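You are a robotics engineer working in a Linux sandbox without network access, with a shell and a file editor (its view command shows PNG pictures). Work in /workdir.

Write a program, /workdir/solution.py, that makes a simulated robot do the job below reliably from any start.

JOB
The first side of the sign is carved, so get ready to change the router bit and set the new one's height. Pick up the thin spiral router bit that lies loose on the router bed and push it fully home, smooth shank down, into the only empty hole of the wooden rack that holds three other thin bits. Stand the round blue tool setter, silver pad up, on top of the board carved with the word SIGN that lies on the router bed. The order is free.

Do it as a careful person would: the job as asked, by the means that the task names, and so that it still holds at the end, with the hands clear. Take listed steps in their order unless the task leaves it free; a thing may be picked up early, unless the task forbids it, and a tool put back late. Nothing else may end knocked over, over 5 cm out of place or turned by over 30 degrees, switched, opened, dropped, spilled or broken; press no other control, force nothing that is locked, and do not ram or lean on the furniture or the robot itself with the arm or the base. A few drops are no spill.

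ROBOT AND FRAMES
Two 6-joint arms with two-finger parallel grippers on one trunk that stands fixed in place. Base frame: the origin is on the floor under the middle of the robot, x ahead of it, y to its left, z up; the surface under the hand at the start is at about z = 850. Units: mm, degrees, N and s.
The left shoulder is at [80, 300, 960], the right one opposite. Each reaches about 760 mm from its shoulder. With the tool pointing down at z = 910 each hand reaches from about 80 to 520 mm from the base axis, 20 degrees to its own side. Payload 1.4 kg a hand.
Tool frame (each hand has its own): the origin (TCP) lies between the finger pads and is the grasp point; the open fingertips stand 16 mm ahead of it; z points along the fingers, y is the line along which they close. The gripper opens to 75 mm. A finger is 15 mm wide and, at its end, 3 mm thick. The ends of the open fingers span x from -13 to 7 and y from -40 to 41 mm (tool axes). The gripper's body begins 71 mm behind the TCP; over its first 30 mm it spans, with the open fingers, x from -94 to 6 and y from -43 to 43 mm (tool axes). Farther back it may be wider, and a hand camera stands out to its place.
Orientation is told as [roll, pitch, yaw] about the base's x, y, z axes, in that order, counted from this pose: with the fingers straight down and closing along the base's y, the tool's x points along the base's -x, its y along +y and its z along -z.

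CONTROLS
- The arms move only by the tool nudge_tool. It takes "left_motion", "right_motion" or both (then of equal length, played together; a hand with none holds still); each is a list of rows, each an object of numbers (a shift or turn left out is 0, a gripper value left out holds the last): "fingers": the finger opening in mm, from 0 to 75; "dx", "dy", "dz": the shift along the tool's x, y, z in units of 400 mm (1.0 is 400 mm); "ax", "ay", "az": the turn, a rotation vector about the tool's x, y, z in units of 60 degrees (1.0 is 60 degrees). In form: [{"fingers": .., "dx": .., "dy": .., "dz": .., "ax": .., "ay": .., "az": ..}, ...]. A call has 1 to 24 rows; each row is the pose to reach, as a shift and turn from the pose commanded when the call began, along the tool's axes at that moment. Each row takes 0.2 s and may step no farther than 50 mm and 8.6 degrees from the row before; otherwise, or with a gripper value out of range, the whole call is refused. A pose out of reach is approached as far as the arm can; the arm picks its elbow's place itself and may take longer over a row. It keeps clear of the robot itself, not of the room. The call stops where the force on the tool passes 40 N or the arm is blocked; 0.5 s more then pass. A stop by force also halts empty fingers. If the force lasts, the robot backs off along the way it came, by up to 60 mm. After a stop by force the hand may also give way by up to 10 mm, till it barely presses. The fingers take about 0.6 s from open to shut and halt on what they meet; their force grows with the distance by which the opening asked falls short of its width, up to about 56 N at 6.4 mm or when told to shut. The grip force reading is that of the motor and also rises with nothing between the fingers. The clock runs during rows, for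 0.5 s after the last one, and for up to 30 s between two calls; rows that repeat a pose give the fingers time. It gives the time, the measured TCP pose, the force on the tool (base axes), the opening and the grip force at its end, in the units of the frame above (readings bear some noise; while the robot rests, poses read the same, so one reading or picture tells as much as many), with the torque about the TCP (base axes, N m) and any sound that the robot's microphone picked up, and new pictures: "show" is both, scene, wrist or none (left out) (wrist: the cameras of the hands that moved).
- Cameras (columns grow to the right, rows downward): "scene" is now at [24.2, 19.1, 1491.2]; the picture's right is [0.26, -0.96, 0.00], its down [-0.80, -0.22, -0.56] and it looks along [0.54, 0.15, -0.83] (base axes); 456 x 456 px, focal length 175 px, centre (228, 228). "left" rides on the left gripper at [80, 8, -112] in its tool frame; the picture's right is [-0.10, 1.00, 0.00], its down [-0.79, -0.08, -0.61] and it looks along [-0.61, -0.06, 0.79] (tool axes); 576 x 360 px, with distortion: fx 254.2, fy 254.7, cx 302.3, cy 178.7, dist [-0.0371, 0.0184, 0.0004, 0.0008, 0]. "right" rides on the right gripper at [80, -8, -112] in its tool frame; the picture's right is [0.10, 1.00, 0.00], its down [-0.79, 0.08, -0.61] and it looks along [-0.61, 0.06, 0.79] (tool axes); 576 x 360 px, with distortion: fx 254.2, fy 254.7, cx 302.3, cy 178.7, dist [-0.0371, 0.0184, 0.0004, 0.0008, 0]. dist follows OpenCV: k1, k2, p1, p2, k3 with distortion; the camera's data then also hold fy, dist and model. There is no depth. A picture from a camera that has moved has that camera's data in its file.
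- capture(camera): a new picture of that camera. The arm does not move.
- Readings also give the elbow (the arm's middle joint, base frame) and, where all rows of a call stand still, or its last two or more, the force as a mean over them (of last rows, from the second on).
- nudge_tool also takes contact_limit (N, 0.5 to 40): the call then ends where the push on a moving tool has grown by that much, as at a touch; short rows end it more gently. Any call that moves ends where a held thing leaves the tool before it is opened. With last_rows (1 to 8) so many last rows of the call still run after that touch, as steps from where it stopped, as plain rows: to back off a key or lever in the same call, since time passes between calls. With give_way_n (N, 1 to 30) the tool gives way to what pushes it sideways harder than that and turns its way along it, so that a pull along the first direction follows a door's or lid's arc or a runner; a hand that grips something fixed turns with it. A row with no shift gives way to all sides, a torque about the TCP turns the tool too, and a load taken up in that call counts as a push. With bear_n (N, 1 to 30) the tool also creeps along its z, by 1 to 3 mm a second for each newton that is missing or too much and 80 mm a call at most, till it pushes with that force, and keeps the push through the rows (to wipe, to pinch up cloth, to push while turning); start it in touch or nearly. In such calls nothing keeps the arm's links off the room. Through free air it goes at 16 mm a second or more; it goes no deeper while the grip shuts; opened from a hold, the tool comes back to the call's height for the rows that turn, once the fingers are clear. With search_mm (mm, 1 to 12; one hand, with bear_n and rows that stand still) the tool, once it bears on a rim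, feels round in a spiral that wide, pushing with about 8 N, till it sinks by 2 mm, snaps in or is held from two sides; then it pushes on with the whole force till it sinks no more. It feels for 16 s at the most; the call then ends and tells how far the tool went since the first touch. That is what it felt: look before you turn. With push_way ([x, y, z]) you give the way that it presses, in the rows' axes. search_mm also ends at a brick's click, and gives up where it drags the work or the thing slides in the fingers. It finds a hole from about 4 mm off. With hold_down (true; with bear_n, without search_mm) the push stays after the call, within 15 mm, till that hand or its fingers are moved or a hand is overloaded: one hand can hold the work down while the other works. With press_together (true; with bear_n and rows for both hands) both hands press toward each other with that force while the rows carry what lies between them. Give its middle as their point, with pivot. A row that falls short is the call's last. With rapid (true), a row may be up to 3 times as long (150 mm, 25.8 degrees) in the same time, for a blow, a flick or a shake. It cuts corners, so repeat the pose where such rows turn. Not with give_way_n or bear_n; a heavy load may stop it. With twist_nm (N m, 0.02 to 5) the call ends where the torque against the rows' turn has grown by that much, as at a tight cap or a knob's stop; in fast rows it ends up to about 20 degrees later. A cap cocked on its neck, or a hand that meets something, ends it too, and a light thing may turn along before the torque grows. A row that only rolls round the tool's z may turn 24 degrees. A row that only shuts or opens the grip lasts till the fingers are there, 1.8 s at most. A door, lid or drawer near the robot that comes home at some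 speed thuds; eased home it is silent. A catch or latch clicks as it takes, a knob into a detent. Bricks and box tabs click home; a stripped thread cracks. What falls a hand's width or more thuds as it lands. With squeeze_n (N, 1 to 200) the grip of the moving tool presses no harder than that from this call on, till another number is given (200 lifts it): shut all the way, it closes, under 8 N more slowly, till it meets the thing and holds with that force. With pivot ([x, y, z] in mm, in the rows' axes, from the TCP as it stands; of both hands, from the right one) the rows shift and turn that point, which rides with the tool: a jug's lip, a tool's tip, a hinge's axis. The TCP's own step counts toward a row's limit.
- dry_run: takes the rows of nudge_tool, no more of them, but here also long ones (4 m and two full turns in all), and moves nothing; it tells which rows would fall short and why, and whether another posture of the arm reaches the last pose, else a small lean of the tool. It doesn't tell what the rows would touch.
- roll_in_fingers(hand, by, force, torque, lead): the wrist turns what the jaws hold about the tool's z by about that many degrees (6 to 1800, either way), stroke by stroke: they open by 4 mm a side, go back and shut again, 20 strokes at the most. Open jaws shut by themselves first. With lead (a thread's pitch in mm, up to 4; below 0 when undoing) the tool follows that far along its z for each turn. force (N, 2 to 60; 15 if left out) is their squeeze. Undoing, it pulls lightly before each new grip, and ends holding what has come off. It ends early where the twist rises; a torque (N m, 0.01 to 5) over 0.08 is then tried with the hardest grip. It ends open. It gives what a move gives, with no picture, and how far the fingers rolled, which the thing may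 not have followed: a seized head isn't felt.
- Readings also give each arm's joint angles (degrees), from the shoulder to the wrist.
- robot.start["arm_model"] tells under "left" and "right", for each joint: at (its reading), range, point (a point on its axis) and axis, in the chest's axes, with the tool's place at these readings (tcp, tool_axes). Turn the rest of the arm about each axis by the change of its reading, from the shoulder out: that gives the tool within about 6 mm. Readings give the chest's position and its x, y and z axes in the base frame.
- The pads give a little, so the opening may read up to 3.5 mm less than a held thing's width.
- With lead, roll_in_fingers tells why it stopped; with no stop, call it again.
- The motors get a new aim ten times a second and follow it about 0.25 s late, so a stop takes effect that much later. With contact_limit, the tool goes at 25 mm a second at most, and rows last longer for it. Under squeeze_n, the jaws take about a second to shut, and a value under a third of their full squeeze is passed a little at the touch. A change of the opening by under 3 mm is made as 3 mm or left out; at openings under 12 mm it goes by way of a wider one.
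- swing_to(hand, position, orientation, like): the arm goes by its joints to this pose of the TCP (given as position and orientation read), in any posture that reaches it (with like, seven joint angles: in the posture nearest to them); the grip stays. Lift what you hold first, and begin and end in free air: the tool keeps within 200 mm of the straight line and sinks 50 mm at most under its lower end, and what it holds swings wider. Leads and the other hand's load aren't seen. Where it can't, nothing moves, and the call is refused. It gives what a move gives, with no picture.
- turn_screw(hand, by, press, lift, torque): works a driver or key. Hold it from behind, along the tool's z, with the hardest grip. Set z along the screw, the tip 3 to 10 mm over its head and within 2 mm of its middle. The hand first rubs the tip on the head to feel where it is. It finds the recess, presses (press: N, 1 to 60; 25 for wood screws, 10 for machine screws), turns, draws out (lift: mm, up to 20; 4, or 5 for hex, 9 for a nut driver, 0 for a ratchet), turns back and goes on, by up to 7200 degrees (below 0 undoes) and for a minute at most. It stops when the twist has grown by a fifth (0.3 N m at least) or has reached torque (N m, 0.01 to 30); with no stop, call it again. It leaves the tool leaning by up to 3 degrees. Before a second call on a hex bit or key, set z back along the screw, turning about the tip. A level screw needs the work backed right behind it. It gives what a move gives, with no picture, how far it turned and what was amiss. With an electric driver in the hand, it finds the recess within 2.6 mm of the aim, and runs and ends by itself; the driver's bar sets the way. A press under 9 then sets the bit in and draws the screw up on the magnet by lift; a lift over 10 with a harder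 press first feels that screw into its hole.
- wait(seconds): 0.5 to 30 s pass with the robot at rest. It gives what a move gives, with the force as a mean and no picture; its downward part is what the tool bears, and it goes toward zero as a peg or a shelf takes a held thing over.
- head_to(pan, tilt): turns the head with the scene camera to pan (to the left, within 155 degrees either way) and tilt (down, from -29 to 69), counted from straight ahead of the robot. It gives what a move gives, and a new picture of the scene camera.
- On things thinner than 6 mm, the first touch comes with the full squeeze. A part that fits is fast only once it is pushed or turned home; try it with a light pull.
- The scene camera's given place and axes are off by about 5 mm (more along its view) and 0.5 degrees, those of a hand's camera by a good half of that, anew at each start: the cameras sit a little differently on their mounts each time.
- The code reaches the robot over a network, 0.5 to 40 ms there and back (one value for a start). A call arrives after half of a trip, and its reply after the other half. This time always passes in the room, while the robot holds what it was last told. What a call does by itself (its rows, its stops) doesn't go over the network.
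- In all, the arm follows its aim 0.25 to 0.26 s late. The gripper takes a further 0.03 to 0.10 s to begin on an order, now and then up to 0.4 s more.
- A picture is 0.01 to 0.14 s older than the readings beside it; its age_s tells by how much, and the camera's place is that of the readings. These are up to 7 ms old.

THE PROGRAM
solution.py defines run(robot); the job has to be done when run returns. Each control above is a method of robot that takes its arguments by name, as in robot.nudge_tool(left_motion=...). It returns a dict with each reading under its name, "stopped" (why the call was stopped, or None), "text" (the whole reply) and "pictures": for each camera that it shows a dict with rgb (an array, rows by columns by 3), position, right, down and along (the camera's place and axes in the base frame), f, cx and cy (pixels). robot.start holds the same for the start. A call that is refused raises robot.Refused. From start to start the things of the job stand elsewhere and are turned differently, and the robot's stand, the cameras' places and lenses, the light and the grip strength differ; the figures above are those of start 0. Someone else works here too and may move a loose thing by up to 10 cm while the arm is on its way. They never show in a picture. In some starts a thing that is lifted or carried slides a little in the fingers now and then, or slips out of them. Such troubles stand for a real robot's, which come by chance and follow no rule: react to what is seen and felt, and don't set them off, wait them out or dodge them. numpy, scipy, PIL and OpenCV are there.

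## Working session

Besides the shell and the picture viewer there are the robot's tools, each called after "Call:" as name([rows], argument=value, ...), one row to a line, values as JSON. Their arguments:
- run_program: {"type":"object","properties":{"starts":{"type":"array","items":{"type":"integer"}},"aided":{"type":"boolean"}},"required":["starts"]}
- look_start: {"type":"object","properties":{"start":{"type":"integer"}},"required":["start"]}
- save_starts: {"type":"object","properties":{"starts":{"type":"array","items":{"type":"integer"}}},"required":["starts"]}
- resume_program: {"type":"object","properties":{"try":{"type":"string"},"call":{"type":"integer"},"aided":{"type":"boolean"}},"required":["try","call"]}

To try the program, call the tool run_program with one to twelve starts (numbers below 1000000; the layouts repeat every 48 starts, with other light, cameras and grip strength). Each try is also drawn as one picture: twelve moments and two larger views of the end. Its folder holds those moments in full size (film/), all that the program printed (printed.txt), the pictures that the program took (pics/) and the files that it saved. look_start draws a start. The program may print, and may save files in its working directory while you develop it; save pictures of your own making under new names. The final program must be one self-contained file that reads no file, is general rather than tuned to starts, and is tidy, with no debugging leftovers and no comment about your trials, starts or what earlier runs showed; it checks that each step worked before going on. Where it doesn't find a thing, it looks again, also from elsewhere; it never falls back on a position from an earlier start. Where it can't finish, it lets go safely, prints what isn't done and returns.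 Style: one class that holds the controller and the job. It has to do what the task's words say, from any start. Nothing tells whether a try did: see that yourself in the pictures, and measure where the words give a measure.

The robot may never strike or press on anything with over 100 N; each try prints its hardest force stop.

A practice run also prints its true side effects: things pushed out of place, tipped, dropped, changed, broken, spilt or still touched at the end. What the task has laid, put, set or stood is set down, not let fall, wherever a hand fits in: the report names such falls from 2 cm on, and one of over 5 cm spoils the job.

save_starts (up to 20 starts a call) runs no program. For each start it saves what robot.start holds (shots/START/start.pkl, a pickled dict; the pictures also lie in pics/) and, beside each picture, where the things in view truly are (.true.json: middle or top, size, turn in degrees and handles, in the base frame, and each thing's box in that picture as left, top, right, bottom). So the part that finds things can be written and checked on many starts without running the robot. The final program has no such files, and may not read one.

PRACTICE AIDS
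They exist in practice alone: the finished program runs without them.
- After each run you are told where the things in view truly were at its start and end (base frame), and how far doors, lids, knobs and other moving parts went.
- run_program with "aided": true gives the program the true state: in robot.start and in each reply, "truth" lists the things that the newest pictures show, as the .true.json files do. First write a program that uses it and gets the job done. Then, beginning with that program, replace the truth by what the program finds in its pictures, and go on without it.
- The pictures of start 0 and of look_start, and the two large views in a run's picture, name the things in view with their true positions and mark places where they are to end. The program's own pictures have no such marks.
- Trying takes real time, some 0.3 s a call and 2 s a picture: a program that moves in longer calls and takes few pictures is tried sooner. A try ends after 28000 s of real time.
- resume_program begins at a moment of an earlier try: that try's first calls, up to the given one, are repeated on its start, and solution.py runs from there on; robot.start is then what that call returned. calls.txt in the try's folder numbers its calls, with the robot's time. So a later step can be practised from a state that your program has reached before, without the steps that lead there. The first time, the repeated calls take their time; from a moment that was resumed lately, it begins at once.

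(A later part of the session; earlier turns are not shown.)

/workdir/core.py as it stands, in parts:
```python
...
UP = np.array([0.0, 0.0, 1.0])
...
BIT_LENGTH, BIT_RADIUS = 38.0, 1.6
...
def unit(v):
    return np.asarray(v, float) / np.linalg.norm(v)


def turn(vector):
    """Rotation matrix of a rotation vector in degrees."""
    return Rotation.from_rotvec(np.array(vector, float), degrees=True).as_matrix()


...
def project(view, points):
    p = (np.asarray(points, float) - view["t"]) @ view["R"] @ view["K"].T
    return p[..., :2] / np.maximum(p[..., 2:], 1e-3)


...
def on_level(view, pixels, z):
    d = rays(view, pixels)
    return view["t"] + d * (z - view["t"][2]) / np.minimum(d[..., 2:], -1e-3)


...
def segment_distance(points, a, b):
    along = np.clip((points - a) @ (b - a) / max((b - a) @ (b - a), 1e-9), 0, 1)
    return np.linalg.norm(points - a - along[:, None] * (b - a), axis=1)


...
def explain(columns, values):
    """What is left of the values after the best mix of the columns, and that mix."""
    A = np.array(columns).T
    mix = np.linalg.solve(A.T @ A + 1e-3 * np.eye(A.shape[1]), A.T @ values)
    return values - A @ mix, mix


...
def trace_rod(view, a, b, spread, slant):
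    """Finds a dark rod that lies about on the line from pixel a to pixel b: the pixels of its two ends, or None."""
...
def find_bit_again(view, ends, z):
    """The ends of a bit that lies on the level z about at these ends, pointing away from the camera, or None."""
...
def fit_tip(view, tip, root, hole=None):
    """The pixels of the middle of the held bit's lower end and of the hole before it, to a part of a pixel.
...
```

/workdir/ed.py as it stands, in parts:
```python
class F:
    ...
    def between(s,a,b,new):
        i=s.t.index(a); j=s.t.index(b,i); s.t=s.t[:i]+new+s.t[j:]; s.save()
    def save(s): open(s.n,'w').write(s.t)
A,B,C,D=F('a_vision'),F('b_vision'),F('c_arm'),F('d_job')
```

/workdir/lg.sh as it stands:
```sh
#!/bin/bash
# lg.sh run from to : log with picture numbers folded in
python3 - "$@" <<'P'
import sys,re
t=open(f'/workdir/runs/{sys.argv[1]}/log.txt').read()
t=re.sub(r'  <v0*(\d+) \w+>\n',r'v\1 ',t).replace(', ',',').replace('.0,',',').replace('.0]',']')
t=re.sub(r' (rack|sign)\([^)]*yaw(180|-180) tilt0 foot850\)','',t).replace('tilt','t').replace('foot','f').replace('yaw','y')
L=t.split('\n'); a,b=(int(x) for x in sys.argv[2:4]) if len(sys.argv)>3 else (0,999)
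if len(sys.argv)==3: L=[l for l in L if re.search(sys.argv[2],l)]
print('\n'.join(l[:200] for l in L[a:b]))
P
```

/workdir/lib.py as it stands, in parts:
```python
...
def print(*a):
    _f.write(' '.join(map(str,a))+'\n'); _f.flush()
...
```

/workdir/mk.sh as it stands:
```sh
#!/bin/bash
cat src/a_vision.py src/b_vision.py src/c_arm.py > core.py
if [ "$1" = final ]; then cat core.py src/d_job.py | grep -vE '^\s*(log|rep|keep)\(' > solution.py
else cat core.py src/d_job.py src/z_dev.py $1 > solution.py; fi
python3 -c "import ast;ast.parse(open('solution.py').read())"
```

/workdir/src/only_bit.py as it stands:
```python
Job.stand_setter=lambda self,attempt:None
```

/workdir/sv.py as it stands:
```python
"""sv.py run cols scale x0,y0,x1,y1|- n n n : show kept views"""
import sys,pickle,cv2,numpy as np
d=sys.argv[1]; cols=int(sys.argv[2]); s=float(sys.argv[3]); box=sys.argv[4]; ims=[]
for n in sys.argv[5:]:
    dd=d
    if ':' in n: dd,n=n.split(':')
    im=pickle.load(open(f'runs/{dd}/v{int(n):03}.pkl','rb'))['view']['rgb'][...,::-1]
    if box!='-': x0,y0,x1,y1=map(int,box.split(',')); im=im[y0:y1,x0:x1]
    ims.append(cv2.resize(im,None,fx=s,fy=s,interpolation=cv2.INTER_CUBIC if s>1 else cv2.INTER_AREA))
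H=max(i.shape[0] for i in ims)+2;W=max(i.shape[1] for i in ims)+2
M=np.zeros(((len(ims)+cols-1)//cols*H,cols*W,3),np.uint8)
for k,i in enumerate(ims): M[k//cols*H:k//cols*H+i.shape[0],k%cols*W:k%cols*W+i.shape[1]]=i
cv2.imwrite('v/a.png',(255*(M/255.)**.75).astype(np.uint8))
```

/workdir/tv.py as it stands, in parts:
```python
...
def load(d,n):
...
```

```bash
cd /workdir && for r in 024_start3 024_start0 023_start0 022_start0 022_start3; do ./lg.sh $r 'at bit' | cut -c1-140 | sed "s/^/$r /"; done; sed -n '/^def steel/,$p' src/b_vision.py
```

```text
024_start3 v8  [61s] at bit ft [408.2,-183.6,843.6] [0.3,-39.1,-0.3] w 25.9  bit(419,-180,852 y90 t90 f850)
024_start3 v9  [78s] at bit ft [413.3,-183.6,843.7] [0.4,-39.1,-0.1] w 25.9  bit(419,-180,852 y90 t90 f850)
024_start3 v13  [166s] at bit ft [321.2,-226.2,843.4] [-0.2,-38.8,-2] w 25.9  bit(332,-221,851 y88 t90 f849)
024_start3 v14  [181s] at bit ft [325.3,-225.6,843.8] [0.5,-38.3,-2.5] w 25.9  bit(332,-221,851 y88 t90 f849)
024_start3 v20  [275s] at bit ft [325.6,-224.4,843.1] [0.3,-38.8,16] w 25.9  bit(334,-218,851 y107 t90 f849)
024_start3 v21  [291s] at bit ft [329,-221.4,842.9] [-0.3,-38.4,17.3] w 25.9  bit(334,-218,851 y107 t90 f849)
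024_start0 v9  [67s] at bit ft [509.2,-132.1,849.7] [0.8,-39.3,-1.7] w 26.0  bit(519,-130,852 y90 t90 f850)
024_start0 v10  [87s] at bit ft [513.7,-130.1,849.5] [0.8,-40.1,-1.7] w 26.2  bit(519,-130,852 y90 t90 f850)
024_start0 v15  [178s] at bit ft [425.2,-223.8,847] [-0.1,-39.5,12.5] w 26.0  bit(433,-221,851 y103 t90 f849)
024_start0 v19  [266s] at bit ft [425.6,-226,847] [0,-39.1,14.1] w 26.0  bit(434,-219,851 y104 t90 f849)
024_start0 v20  [283s] at bit ft [428,-221.1,847.1] [0.1,-39.3,13.8] w 26.0  bit(434,-219,851 y104 t90 f849)
023_start0 v15  [127s] at bit ft [508.3,-132.6,849.6] [0.3,-39.4,-1.4] w 26.2  bit(519,-130,852 y90 t90 f850)
023_start0 v20  [205s] at bit ft [433.5,-223.5,846.7] [-0.3,-39.2,14] w 26.0  bit(445,-216,851 y104 t90 f849)
023_start0 v21  [223s] at bit ft [435.3,-218.2,847] [-0.1,-39.5,13.5] w 26.0  bit(445,-216,851 y104 t90 f849)
023_start0 v26  [304s] at bit ft [428.7,-225,846.5] [-0.2,-38.7,20.1] w 26.0  bit(440,-216,851 y110 t90 f849)
022_start0 v15  [126s] at bit ft [511.4,-130.9,849.7] [0.7,-39.6,-2.1] w 26.2  bit(617,-153,851 y-75 t90 f849)
022_start0 v18  [156s] at bit ft [609.8,-157.9,848.7] [-0.1,-39.3,13.5] w 26.0  bit(617,-153,851 y-75 t90 f849)
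022_start0 v19  [172s] at bit ft [614.4,-151.5,848.9] [-0.1,-38.2,13.7] w 26.0  bit(617,-153,851 y-75 t90 f849)
022_start0 v25  [262s] at bit ft [432.5,-223.5,847.1] [0.2,-38.8,14.8] w 26.0  bit(441,-217,851 y-75 t90 f849)
022_start0 v26  [279s] at bit ft [436.5,-218.3,846.9] [-0.3,-38.5,14.1] w 26.0  bit(441,-217,851 y-75 t90 f849)
022_start3 v22  [158s] at bit ft [409,-183.4,843.6] [0.1,-38.9,0] w 25.9  bit(419,-180,852 y90 t90 f850)
022_start3 v23  [174s] at bit ft [414.4,-183.7,843.7] [0.3,-39.2,0] w 25.9  bit(419,-180,852 y90 t90 f850)
022_start3 v27  [265s] at bit ft [333.7,-222.8,849.4] [0,-1.2,17.6] w 25.9  bit(335,-218,851 y107 t90 f849)
022_start3 v30  [334s] at bit ft [332.5,-201.3,851.6] [1,-37.9,-72.7] w 35.0  bit(334,-207,851 y-175 t90 f849)
def steel(view, size):
    """Like darkness, but also high where a thin thing glints."""
    chroma = blur(view["rgb"][..., 0] - view["rgb"][..., 2], 0.6)
    shape = cv2.getStructuringElement(cv2.MORPH_ELLIPSE, (size, size))
    ground = blur(cv2.morphologyEx(blur(chroma, 1.0), cv2.MORPH_CLOSE, shape), 1.0)
    return np.maximum(darkness(view, size), 0.9 - chroma / np.maximum(ground, 10))


def find_bits(view, z):
    """Thin steel rods of the bit's size that lie alone on the level z, the clearest first: (one end, other end)."""
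    mark = blur(steel(view, 15), 0.7)
    count, labels, stats, _ = cv2.connectedComponentsWithStats(((mark > 0.2) & ~view["hidden"]).astype(np.uint8))
    found = []
    for i in range(1, count):
        if not 20 <= stats[i, 4] <= 1200:
            continue
        blob = (labels == i).astype(np.uint8)
        strength = np.percentile(mark[blob > 0], 85)
        pixels = np.argwhere((blob > 0) & (mark > 0.5 * strength))[:, ::-1]
        rim = cv2.dilate(blob, np.ones((11, 11))) > cv2.dilate(blob, np.ones((7, 7)))
        bed = rim & view["wood"] & ~view["hidden"]
        if len(pixels) < 15 or blob[[1, -2]].any() or blob[:, [1, -2]].any() or bed.sum() < 0.7 * rim.sum():
            continue
        if abs(view["hue"][bed].mean() - np.median(view["hue"][view["wood"]])) > 0.032:
            continue
        middle = pixels.mean(0)
        axes = np.linalg.svd(pixels - middle, full_matrices=False)[2]
        along, width = (pixels - middle) @ axes[0], 3.5 * ((pixels - middle) @ axes[1]).std()
        sight = unit(rays(view, middle))
        expected = 2 * BIT_RADIUS * view["K"][0, 0] * max(-sight[2], 0.05) / (view["t"][2] - z)
        trim = 0.5 * expected * np.hypot(*sight[:2]) * abs(axes[0, 1]) - 0.3
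        ends = on_level(view, middle + np.outer([along.min() + trim, along.max() - trim], axes[0]), z + BIT_RADIUS)
        length = np.linalg.norm(ends[1] - ends[0])
        clear = strength * np.exp(-((length - BIT_LENGTH) * -sight[2] / 11) ** 2)
        if clear > 0.25 and 24 < length < 58 and width < 1.25 * expected + 2.2 and expected > 1.8 and sight[2] < -0.2:
            found.append((clear, ends))
    return [ends for _, ends in sorted(found, key=lambda f: -f[0])]


def flutes_first(view, ends, length=BIT_LENGTH):
    """Above zero if the bit between these ends ripples at the flutes' pitch toward the first, else below zero."""
    a, b = project(view, ends)
    along, ripple = np.arange(0, 14.1, 0.25), []
    across = np.arange(-5, 5.1, 0.5)[:, None, None] * unit(b - a)[::-1] * [1, -1]
    trend = np.vander(along, 3)
    waves = np.hanning(len(along) + 16)[8:-8, None] * np.exp(2j * np.pi * along[:, None] / FLUTE_PITCHES)
    for start in (1.5, length - 15.5):
        uv = project(view, ends[0] + np.outer(start + along, ends[1] - ends[0]) / length) + across
        strip = cv2.remap(view["rgb"], uv.astype(np.float32), None, cv2.INTER_CUBIC)
        matt = strip[..., 0] - np.maximum(strip[..., 2] - np.median(strip[[0, -1], :, 2]), 0)
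        ripple.append(np.linalg.norm((matt - matt @ trend @ np.linalg.pinv(trend)) @ waves))
    return float(np.log(ripple[0] / ripple[1]))


def trace_rod(view, a, b, spread, slant):
    """Finds a dark rod that lies about on the line from pixel a to pixel b: the pixels of its two ends, or None."""
    layers = blur(view["rgb"] @ np.float32([[1, 1], [1, 0], [0, -1]]), 0.7)
    way, steps = unit(b - a), np.arange(0, np.linalg.norm(b - a), 0.5)
    side = np.array([-way[1], way[0]])
    best = (2.0, None)
    for offset, slope in product(np.arange(-spread, spread + 0.1), np.arange(-slant, slant + 0.01, 0.03)):
        line = a + np.outer(steps, way) + np.outer(offset + slope * (steps - steps.mean()), side)
        cuts = (line + np.array([-6, 0, 6])[:, None, None] * side).astype(np.float32)
        left, rod, right = cv2.remap(layers, cuts, None, cv2.INTER_LINEAR)
        ridge = ([1.0, 0.9] - 2 * rod / np.maximum(left + right, [40, 20])).max(1)
        total = np.cumsum(np.minimum(ridge, 0.35) + 0.1 * ridge - 0.25)
        gain = total - np.minimum.accumulate(total)
        end = int(np.argmax(gain))
        if gain[end] > best[0]:
            best = (gain[end], line[[np.argmin(total[:end + 1]), end]])
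    return best[1]


def find_bit_again(view, ends, z):
    """The ends of a bit that lies on the level z about at these ends, pointing away from the camera, or None."""
    a, b = project(view, np.column_stack([ends[:, :2], [z, z]]))
    flipped = a[1] > b[1]
    a, b = (b, a) if flipped else (a, b)
    pixels = trace_rod(view, a - 12 * unit(b - a), b + 12 * unit(b - a), 12, 0.27)
    if pixels is None or not 0.7 < np.linalg.norm(pixels[1] - pixels[0]) / (np.linalg.norm(b - a) + 5) < 1.3:
        return None
    found = np.array([on_level(view, pixels[0] + [0, 0.5], z), on_level(view, pixels[1] - [0, 0.5], z + 2 * BIT_RADIUS)])
    found[:, 2] = z + BIT_RADIUS
    return found[::-1] if flipped else found


def fit_tip(view, tip, root, hole=None):
    """The pixels of the middle of the held bit's lower end and of the hole before it, to a part of a pixel.

    Also gives the direction of the bit in the picture and how dark the bit and the hole are."""
    z = view["t"][2] + 165 * unit(rays(view, tip))[2]
    flat = lambda pixels: on_level(view, pixels, z)[..., :2]
    back = unit(root - tip)
    marks = np.array([tip, tip + 16 * back] + ([] if hole is None else [hole]))
    low, high = np.floor(marks.min(0) - 10).astype(int), np.ceil(marks.max(0) + 11).astype(int)
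    if (low < 0).any() or (high > view["hue"].shape[::-1]).any():
        return None
    patch = view["rgb"][low[1]:high[1], low[0]:high[0], :2].sum(2)
    uv = np.stack(np.meshgrid(np.arange(low[0], high[0]), np.arange(low[1], high[1])), -1).reshape(-1, 2).astype(float)
    used = segment_distance(uv, tip, tip + 12 * back) < 7.5
    if hole is not None:
        used |= np.linalg.norm(uv - hole, axis=1) < 7.5
    fine = flat(np.stack(np.meshgrid(*[np.arange(3 * a, 3 * b) / 3 - 1 / 3 for a, b in zip(low, high)]), -1).reshape(-1, 2))
    values = patch.ravel()[used] / np.percentile(patch, 75)
    ramp = (uv[used] - tip) / 10

    def fit(x):
        soften = lambda cover: blur(cover.reshape(3 * len(patch), -1), 3 * abs(x[3]))[1::3, 1::3].ravel()[used]
        way = unit(back + x[2] * np.array([back[1], -back[0]]) / 20)
        rod = ndtr((BIT_RADIUS + x[4] - segment_distance(fine, flat(tip + x[:2]), flat(tip + x[:2] + 40 * way))) / 0.15)
        columns = [np.ones(len(values)), ramp[:, 0], ramp[:, 1], -soften(rod)]
        columns += [columns[3] * (ramp @ back)]
        if hole is not None:
            columns.append(-soften((1 - rod) * ndtr((HOLE_RADIUS + x[4] - np.linalg.norm(fine - flat(hole + x[5:]), axis=1)) / 0.15)))
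        return (*explain(columns, values), way)

    x0 = np.array([0, 0, 0, 1.0, 0] + [0, 0] * (hole is not None))
    weights = np.array([0.005, 0.005, 0.01, 0.05, 0.2, 0.005, 0.005])[:len(x0)]
    x = least_squares(lambda y: np.r_[fit(y - 100)[0], weights * (y - 100 - x0)], x0 + 100, diff_step=2e-4, max_nfev=20).x - 100
    left, mix, way = fit(x)
    return dict(tip=tip + x[:2], way=way, bit_dark=mix[3], hole=None if hole is None else hole + x[5:],
                hole_dark=mix[-1], misfit=float(np.std(left)))
```

```bash
cd /workdir && python3 sv.py 024_start3 4 4 270,110,345,200 8 9 14 21 024_start0:9 024_start0:10 024_start0:15 024_start0:20; ./lg.sh 024_start3 'length' | head; ./lg.sh 024_start0 'length' | head -5; sed -n '1,/^def blueness/p' src/b_vision.py | head -50
```

```text
length 29.816
length 30.138
length 30.062
length 30.296
length 28.778
length 29.722
length 34.541
length 33.803
length 32.297
length 32.602
length 31.301


def find_fingertip(view, guess):
    """How well the wedge of the shut fingers matches near this pixel, and the pixel of its tip."""
    v, u = np.mgrid[-9:32, -24:25]
    wedge = ndtr((np.interp(v, [0, 26, 32], [3.0, 10.5, 14.0]) - np.abs(u)) / 0.9) * ndtr(v / 0.9)
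    u0, v0 = np.round(guess).astype(int) - [24 + 16, 9 + 16]
    light = view["rgb"][v0:v0 + 73, u0:u0 + 81, 0]
    match = cv2.matchTemplate(np.ascontiguousarray(light), -wedge.astype(np.float32), cv2.TM_CCOEFF_NORMED)
    _, score, _, at = cv2.minMaxLoc(cv2.resize(match, None, fx=5, fy=5, interpolation=cv2.INTER_CUBIC))
    return score, (np.array(at) - 2) / 5 + [u0 + 24, v0 + 9]


def hand_mask(shape, tip, slope, opening):
    """The part of a hand camera's picture that the gripper covers; slope is that of the line along which it closes."""
    w = opening
    finger = np.array([[0.88 * w - 4, -3], [0.93 * w + 6, -3], [1.05 * w + 15, 24], [1.6 * w + 74, 96], [1.8 * w + 86, 122],
                       [1.8 * w + 86, 260], [0.8 * w - 4, 260]])
    body = np.array([[-125, 116], [125, 116], [190, 160], [190, 260], [-190, 260], [-190, 160]], float)
    mask = np.zeros(shape, np.uint8)
    for part, rise in ((finger, 0.9 * w * slope), (finger * [-1, 1], -0.9 * w * slope), (body, 0)):
        cv2.fillPoly(mask, [np.round(part + tip + [0, rise]).astype(np.int32)], 1)
    return mask > 0


def find_front_edge(view, z, centre, half):
    """Where the bed's light top meets its darker front face: a point of that edge and the heading across it."""
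    layers = np.dstack([np.log(view["rgb"][..., 0] + view["rgb"][..., 1] + 10), view["wood"] & ~view["hidden"]])
    step = max(1.0, half / 80)
    best = (0.15, None)
    for yaw in np.arange(-15, 15.1, 1.0):
        top, grid = plan(view, layers, z, centre, half, step, yaw)
        good = cv2.erode((top[..., 1] > 0.99).astype(np.uint8), np.ones((1, 7)))[:, 2:-2]
        rise = np.clip(top[:, 4:, 0] - top[:, :-4, 0], -0.2, 1.0) * good
        score = blur(rise.sum(0)[None] / np.maximum(good.sum(0), 0.4 * len(top)), 1.0)[0]
        i = int(np.argmax(score))
        if score[i] > best[0]:
            best = (score[i], (grid[len(grid) // 2, i + 2], float(yaw)))
    return best[1]


def blueness(view):
```

View /workdir/v/a.png

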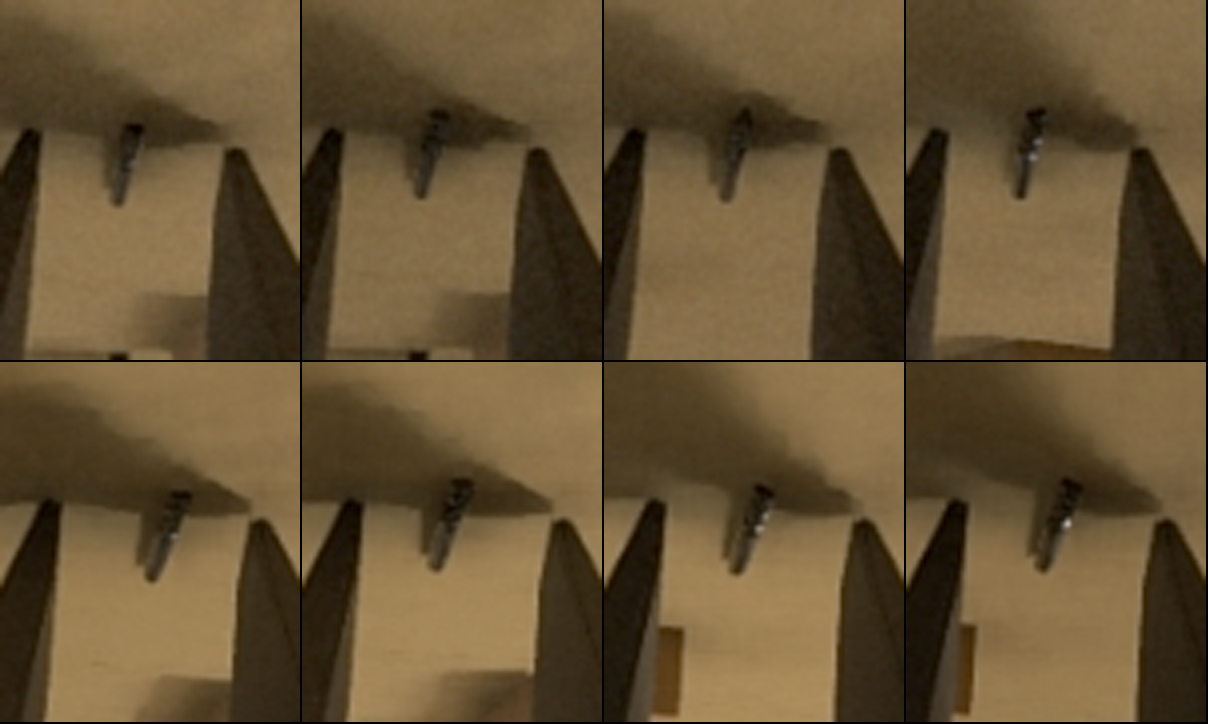

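```bash
cd /workdir && mkdir -p old && cp -r src old/src_pivot && sed -n '75,260p' src/a_vision.py; cat ed.py
```

```text
def on_level(view, pixels, z):
    d = rays(view, pixels)
    return view["t"] + d * (z - view["t"][2]) / np.minimum(d[..., 2:], -1e-3)


def plan(view, image, z, centre, half, step, yaw=0.0):
    """The image as seen from above on the level z, and the place of each of its cells."""
    k = np.arange(-half, half + step / 2, step)
    grid = np.stack([*np.meshgrid(k, k), np.zeros((len(k), len(k)))], -1) @ turn(UP * yaw).T + [centre[0], centre[1], z]
    uv = project(view, grid).astype(np.float32)
    return cv2.remap(image.astype(np.float32), uv, None, cv2.INTER_LINEAR), grid


def find_boards(view, size, tint, centre, half, seen=0.6):
    """Boards of this size whose wood is yellower (tint 1) or redder (tint -1) than all round them.

    Gives (contrast, middle of the top, yaw of the long side), the clearest first."""
    if view["wood"].sum() < 500:
        return []
    step, rim = max(2.0, size[1] / 25), 14.0
    weight = cv2.erode((view["wood"] & ~view["hidden"]).astype(np.float32), np.ones((3, 3)))
    value = np.clip(tint * (view["hue"] - np.median(view["hue"][view["wood"]])), -0.1, 0.1) * weight
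    layers = np.dstack([value, weight])
    found = []
    for yaw in range(0, 180, 5):
        top, grid = plan(view, layers, BED + 0.75 * size[2], centre, half + size[0] / 2 + 2 * rim, step, yaw)

        def box(length, width, x, y):
            mean = cv2.blur(top, (int(length / step) | 1, int(width / step) | 1))
            mean = np.roll(mean, (-round(y / step), -round(x / step)), (0, 1))
            return mean[..., 0] / np.maximum(mean[..., 1], 0.05), mean[..., 1]

        inside, share = box(size[0], size[1], 0, 0)
        sides = [box(rim, size[1], s * (size[0] + rim + 8) / 2, 0) for s in (-1, 1)]
        sides += [box(size[0], rim, 0, s * (size[1] + rim + 8) / 2) for s in (-1, 1)]
        steps = np.array([np.where(part > 0.25, inside - outside, 0.0) for outside, part in sides])
        score = (steps.min(0) + steps.mean(0)) / 2 * np.clip((share - seen) / 0.1, 0, 1)
        score[np.linalg.norm(grid[..., :2] - centre[:2], axis=-1) > half] = 0
        peaks = (score == cv2.dilate(score, np.ones((9, 9)))) & (score > 0.008)
        found += [(float(s), np.array([p[0], p[1], BED + size[2]]), float(yaw)) for s, p in zip(score[peaks], grid[peaks])]
    boards = []
    for board in sorted(found, key=lambda b: -b[0]):
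        if all(np.linalg.norm(board[1] - other[1]) > 0.6 * size[0] for other in boards):
            boards.append(board)
    return boards


def darkness(view, size=13):
    """How much darker than the wood round them thin things are, from 0 to 1."""
    level = view["rgb"][..., 0] + view["rgb"][..., 1]
    shape = cv2.getStructuringElement(cv2.MORPH_ELLIPSE, (size, size))
    ground = blur(cv2.morphologyEx(blur(level, 1.0), cv2.MORPH_CLOSE, shape), 1.0)
    return 1 - level / np.maximum(ground, 20)


def segment_distance(points, a, b):
    along = np.clip((points - a) @ (b - a) / max((b - a) @ (b - a), 1e-9), 0, 1)
    return np.linalg.norm(points - a - along[:, None] * (b - a), axis=1)


def hide(view, a, b, radius):
    """Marks what lies this near to the line between two pixels as hidden."""
    pixels = np.indices(view["hidden"].shape)[::-1].reshape(2, -1).T
    view["hidden"] |= segment_distance(pixels, a, b).reshape(view["hidden"].shape) < radius
    return view


def explain(columns, values):
    """What is left of the values after the best mix of the columns, and that mix."""
    A = np.array(columns).T
    mix = np.linalg.solve(A.T @ A + 1e-3 * np.eye(A.shape[1]), A.T @ values)
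    return values - A @ mix, mix


def fit_board(view, size, middle, axes, slots=(), filled=None):
    """Fits a board's outline to the picture, and the holes at these slots along it with the bits that stand in them.

    middle and axes are a guess of the top's middle and the board's axes; filled tells which holes hold a bit, if that
    is known. Gives the fitted pose, how dark each hole is and how much of a bit stands in each."""
    rgb, K, hidden = view["rgb"], view["K"], view["hidden"]
    dark = darkness(view)
    chroma = rgb[..., 0] - rgb[..., 2]
    wood = cv2.morphologyEx(view["wood"].astype(np.uint8), cv2.MORPH_CLOSE, np.ones((9, 9)))
    usable = ~hidden & (cv2.erode(wood, np.ones((3, 3))) > 0)
    if usable.sum() < 2000:
        return None
    tint = (rgb[..., 1] - rgb[..., 2] - np.median(view["hue"][usable]) * chroma) / np.median(chroma[usable])
    ring = np.array([[1, 1, 0], [-1, 1, 0], [-1, -1, 0], [1, -1, 0]]) * size / 2
    faces = [ring] + [np.array([p, p - size[2] * UP, q - size[2] * UP, q]) for p, q in zip(ring, np.roll(ring, -1, 0))]
    slots = np.outer(slots, [1, 0, 0])
    pose = lambda x: (middle + x[:3], turn(x[3:]) @ axes)

    def pixels_near(x, outlines, width, mask):
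        origin, R = pose(x)
        canvas = np.zeros(mask.shape, np.uint8)
        for outline in outlines:
            line = np.round(project(view, origin + outline @ R.T)).clip(-2000, 2000).astype(np.int32)
            cv2.polylines(canvas, [line], True, 1, int(width))
        v, u = np.nonzero((canvas > 0) & mask)
        return np.column_stack([u, v]).astype(float), (v, u)

    def face_columns(x, uv, shown, sigma):
        origin, R = pose(x)
        ramp = (uv - uv.mean(0)) / 100
        columns = [np.ones(len(uv)), ramp[:, 0], ramp[:, 1]]
        for face in shown:
            quad = project(view, origin + face @ R.T)
            edge = np.roll(quad, -1, 0) - quad
            normal = np.column_stack([edge[:, 1], -edge[:, 0]]) / (np.linalg.norm(edge, axis=1)[:, None] + 1e-9)
            c = ndtr((uv @ normal.T - (quad * normal).sum(1)) / sigma)
            cover = np.maximum(c[:, 0] + c[:, 2] - 1, 0) * np.maximum(c[:, 1] + c[:, 3] - 1, 0)
            columns += [cover] + ([cover * ramp[:, 0], cover * ramp[:, 1]] if face is ring else [])
        return columns

    def bit_columns(x, uv, sigma, filled):
        origin, R = pose(x)
        eye, d = (view["t"] - origin) @ R, rays(view, uv) @ R
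        flat = eye[:2] - d[:, :2] * eye[2] / np.minimum(d[:, 2:], -1e-3)
        soft = sigma * np.linalg.norm(eye) / K[0, 0]
        cover = lambda r, radius: ndtr((radius - r) / soft) - ndtr((-radius - r) / soft)
        columns = [np.ones(len(uv))]
        for slot, has_bit in zip(slots[:, :2], filled):
            lower = cover(np.linalg.norm(flat - slot, axis=1), HOLE_RADIUS)
            columns.append(lower)
            for height in (7, 14, 20) if has_bit else ():
                end = eye[:2] + (slot - eye[:2]) * eye[2] / (eye[2] - height)
                upper = np.maximum(cover(segment_distance(flat, slot, end), 1.5), lower)
                columns.append(upper - lower)
                lower = upper
        return columns

    x, mix, every = np.zeros(6), np.zeros((0, 4)), [True] * len(slots)
    holds = every if filled is None else filled
    for sigma in (5.0, 2.5, 2.0, 1.1, 1.1) if filled is None else (2.0, 1.1, 1.1):
        origin, R = pose(x)
        with_bits = len(slots) > 0 and sigma <= 2
        shown = [f for f in faces if np.cross(f[1] - f[0], f[2] - f[1]) @ ((view["t"] - origin) @ R - f[0]) > 0]
        extra = np.sqrt(max(sigma ** 2 - 1.0, 0.2))
        share = np.maximum(blur(usable.astype(np.float32), extra), 1e-3)
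        edge_uv, edge_at = pixels_near(x, shown, 4 * sigma + 6, usable)
        stems = [np.array([s, s + UP * BIT_OUT * has_bit]) for s, has_bit in zip(slots, holds)]
        stem_uv, stem_at = pixels_near(x, stems, 4 * sigma + 10, ~hidden)
        if len(edge_uv) < 300 or len(stem_uv) < 15 * len(slots):
            return None
        thin = max(1, int(sigma))
        edge_uv, edge_value = edge_uv[::thin], (blur(tint * usable, extra) / share)[edge_at][::thin]
        stem_value = blur(dark, extra)[stem_at]

        def misfit(x):
            parts = [explain(face_columns(x, edge_uv, shown, sigma), edge_value)[0] / 0.03]
            if with_bits:
                parts.append(explain(bit_columns(x, stem_uv, sigma, holds), stem_value)[0] / 0.12)
            return np.concatenate(parts + [x[2:5] / ([6.0, 3.0, 3.0] if sigma <= 2 else [2.0, 0.7, 0.7])])

        x = least_squares(lambda y: misfit(y - 100), x + 100, diff_step=2e-4, max_nfev=12, xtol=1e-4).x - 100
        if with_bits:
            probe_uv, probe_at = pixels_near(x, [np.array([s, s + UP * BIT_OUT]) for s in slots], 14, ~hidden)
            if len(probe_uv) < 60:
                return None
            mix = explain(bit_columns(x, probe_uv, sigma, every), blur(dark, extra)[probe_at])[1][1:].reshape(-1, 4)
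            if filled is None:
                holds = list(mix[:, 1:3].mean(1) > 0.2)
    origin, R = pose(x)
    contrast = explain(face_columns(x, edge_uv, shown, sigma), edge_value)[1][3]
    return dict(middle=origin, axes=R, holes=mix[:, 0], stems=mix[:, 1:3].mean(1), tint=contrast)


def as_board(middle, yaw):
    return dict(middle=middle, axes=turn(UP * yaw))


def levelling(board):
    """The turn that takes the error of the arm's readings out of a view, told from a board that lies level."""
    return turn(np.degrees(np.cross(board["axes"][:, 2], UP)))
class F:
    def __init__(s,n): s.n='/workdir/src/'+n+'.py'; s.t=open(s.n).read()
    def sub(s,a,b):
        assert a in s.t,a
        s.t=s.t.replace(a,b,1); s.save()
    def between(s,a,b,new):
        i=s.t.index(a); j=s.t.index(b,i); s.t=s.t[:i]+new+s.t[j:]; s.save()
    def save(s): open(s.n,'w').write(s.t)
A,B,C,D=F('a_vision'),F('b_vision'),F('c_arm'),F('d_job')
```

```bash
cd /workdir && ls old && cat > up.py <<'P'
from ed import *
# vision: a rod's end in the picture
B.between('def fit_tip(','        return dict(tip=tip' if False else '    return dict(tip=tip + x[:2]','@@')
B.t=B.t[:B.t.index('@@')]+'''def fit_end(view, end, toward, radius):
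    """The pixel of the middle of a steel rod's end, to a part of a pixel, from where its outline about ends."""
    back = unit(toward - end)
    guess = end + radius * back
    uv = np.round(guess) + np.mgrid[-12:13, -12:13].reshape(2, -1).T
    uv = uv[segment_distance(uv, guess - back, guess + 5 * back) < radius + 3.5]
    pixels = view["rgb"][uv[:, 1].astype(int), uv[:, 0].astype(int)]
    chroma = (pixels[:, 0] - pixels[:, 2]) / np.percentile(pixels[:, 0] - pixels[:, 2], 80)
    ramp = (uv - guess) / 10

    def misfit(x):
        away = segment_distance(uv, guess + x[:2], guess + x[:2] + 20 * back + x[2] * back[::-1] * [1, -1])
        rod = ndtr((radius - away) / abs(x[3])) - ndtr((-radius - away) / abs(x[3]))
        return np.r_[explain([np.ones(len(uv)), ramp[:, 0], ramp[:, 1], rod], chroma)[0], [0.02, 0.02, 0.05, 0.2] * (x - [0, 0, 0, 1])]

    return guess + least_squares(lambda y: misfit(y - 100), [100, 100, 100, 101.0], diff_step=2e-4, max_nfev=30).x[:2] - 100


def gauge_bit(view, ends, touch):
    """Where the bit lies when the fingertips touch the bed astride it, its length telling how the camera is pitched."""
    near, far = project(view, ends)
    pixels = trace_rod(view, near - 10 * unit(far - near), far + 10 * unit(far - near), 4, 0.12)
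    if pixels is None:
        return None
    radii = BIT_RADIUS * view["K"][0, 0] / ((ends - view["t"]) @ view["R"][:, 2])
    pixels = [fit_end(view, pixels[0], pixels[1], radii[0]), fit_end(view, pixels[1], pixels[0], radii[1])]
    side, best = unit(np.cross(touch - view["t"], UP)), (np.inf, None)
    for pitch in np.arange(-10, 10.01, 0.1):
        tipped = turn(side * pitch)
        found = on_level(dict(view, R=tipped @ view["R"], t=touch + tipped @ (view["t"] - touch)), pixels, touch[2] + BIT_RADIUS)
        miss = abs(np.linalg.norm(found[1] - found[0]) - BIT_LENGTH)
        if miss < best[0]:
            best = (miss, touch + (found - touch) @ tipped)
    return best[1] if best[0] < 1 else None
'''
B.save()
P
python3 up.py && cat tv.py && cat > t25.py <<'P'
from core import *
from tv import load
for run,n in [('024_start3',8),('024_start3',9),('024_start3',13),('024_start3',14),('024_start3',20),('024_start3',21),('024_start0',9),('024_start0',10),('024_start0',15),('024_start0',19),('024_start0',20),('023_start0',15),('023_start0',20),('023_start0',21)]:
    v=load(run,n); ft,R=v['ft'],v['Rt']
    h=unit(R[:,2]*[1,1,0])
    e=find_bit_again(v,np.array([ft-8*h,ft+28*h]),ft[2])
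    g=gauge_bit(v,e,ft)
    if g is None: print(run,n,None); continue
    t=(g-ft)@R; d=unit(t[1]-t[0])
    print(run,n,t.round(1).tolist(),'alpha',np.degrees(np.arctan2(-d[0],d[2])).round(1),'read',(90-np.degrees(np.arccos(-R[2,2]))).round(1),(project(v,g)-v['fingertip']).round(1).tolist())
P
./mk.sh src/only_bit.py; python3 t25.py
```

```text
src_pivot
from core import *
import pickle,glob
np.set_printoptions(precision=1,suppress=True,linewidth=200)
def load(d,n):
    r=pickle.load(open(f'runs/{d}/v{n:03}.pkl' if n is not None else d,'rb')); w=r['view']; K=w['K']
    v=make_view(dict(rgb=w['rgb'],f=K[0,0],fy=K[1,1],cx=K[0,2],cy=K[1,2],right=w['R'][:,0],down=w['R'][:,1],along=w['R'][:,2],position=w['t']))
    h=r['cam']; v['cam']=h; v['now']=r['now']; v['T']=r['truth']
    if h!='scene':
        v['fingertip']=w['fingertip']; v['hidden']=hand_mask(v['hue'].shape,w['fingertip'],.1 if h=='right' else -.1,r['now'][h+'_grip_width'])
        v['Rt']=Rotation.from_euler("xyz", r['now'][h + "_orientation"], degrees=True).as_matrix() @ TOOL_DOWN; v['ft']=np.array(r['now'][h+'_position'])+v['Rt']@FINGERTIP
    return v
024_start3 8 [[2.0, 0.1, -4.1], [-25.5, 0.0, 22.0]] alpha 46.5 read 50.9 [[0.6, 0.6], [-3.6, 15.9]]
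024_start3 9 [[4.2, 0.5, -6.4], [-22.9, 0.0, 20.2]] alpha 45.6 read 50.9 [[1.6, -0.8], [-3.3, 14.3]]
024_start3 13 [[2.0, 1.5, -4.0], [-25.8, 1.4, 21.9]] alpha 46.9 read 51.2 [[3.0, 0.8], [-1.7, 16.5]]
024_start3 14 [[4.1, 0.5, -6.1], [-23.5, 0.7, 19.9]] alpha 46.7 read 51.7 [[1.7, -0.9], [-2.4, 15.2]]
024_start3 20 [[3.0, 1.1, -5.0], [-24.7, 1.4, 21.1]] alpha 46.6 read 51.2 [[2.6, 0.0], [-1.6, 15.8]]
024_start3 21 [[5.6, -0.6, -7.5], [-22.1, -0.8, 18.5]] alpha 46.9 read 51.6 [[-0.1, -2.3], [-4.4, 14.6]]
024_start0 9 [[3.0, 2.6, -4.7], [-25.6, 2.6, 20.3]] alpha 48.9 read 50.7 [[5.3, 0.0], [-1.0, 17.4]]
024_start0 10 [[4.9, -0.6, -6.7], [-22.9, -0.8, 19.1]] alpha 47.0 read 49.9 [[0.1, -1.6], [-5.3, 14.6]]
024_start0 15 [[4.4, 0.3, -6.1], [-23.8, -0.9, 19.3]] alpha 48.0 read 50.5 [[1.6, -1.3], [-5.6, 15.6]]
024_start0 19 [[3.7, 5.0, -5.4], [-24.8, 3.3, 19.7]] alpha 48.7 read 50.9 [[9.9, -0.1], [0.2, 17.0]]
024_start0 20 [[5.4, 0.8, -7.2], [-22.6, -0.2, 18.6]] alpha 47.3 read 50.7 [[2.8, -1.9], [-4.5, 14.7]]
023_start0 15 [[2.9, 3.7, -4.6], [-25.9, 1.9, 20.1]] alpha 49.4 read 50.6 [[7.4, 0.2], [-2.0, 17.8]]
023_start0 20 [[3.1, 5.8, -4.7], [-26.0, 3.8, 19.7]] alpha 49.9 read 50.8 [[11.1, 0.4], [0.7, 18.3]]
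023_start0 21 [[3.7, -0.8, -5.5], [-24.5, -1.8, 19.8]] alpha 48.1 read 50.5 [[-0.4, -0.9], [-7.1, 15.9]]
```

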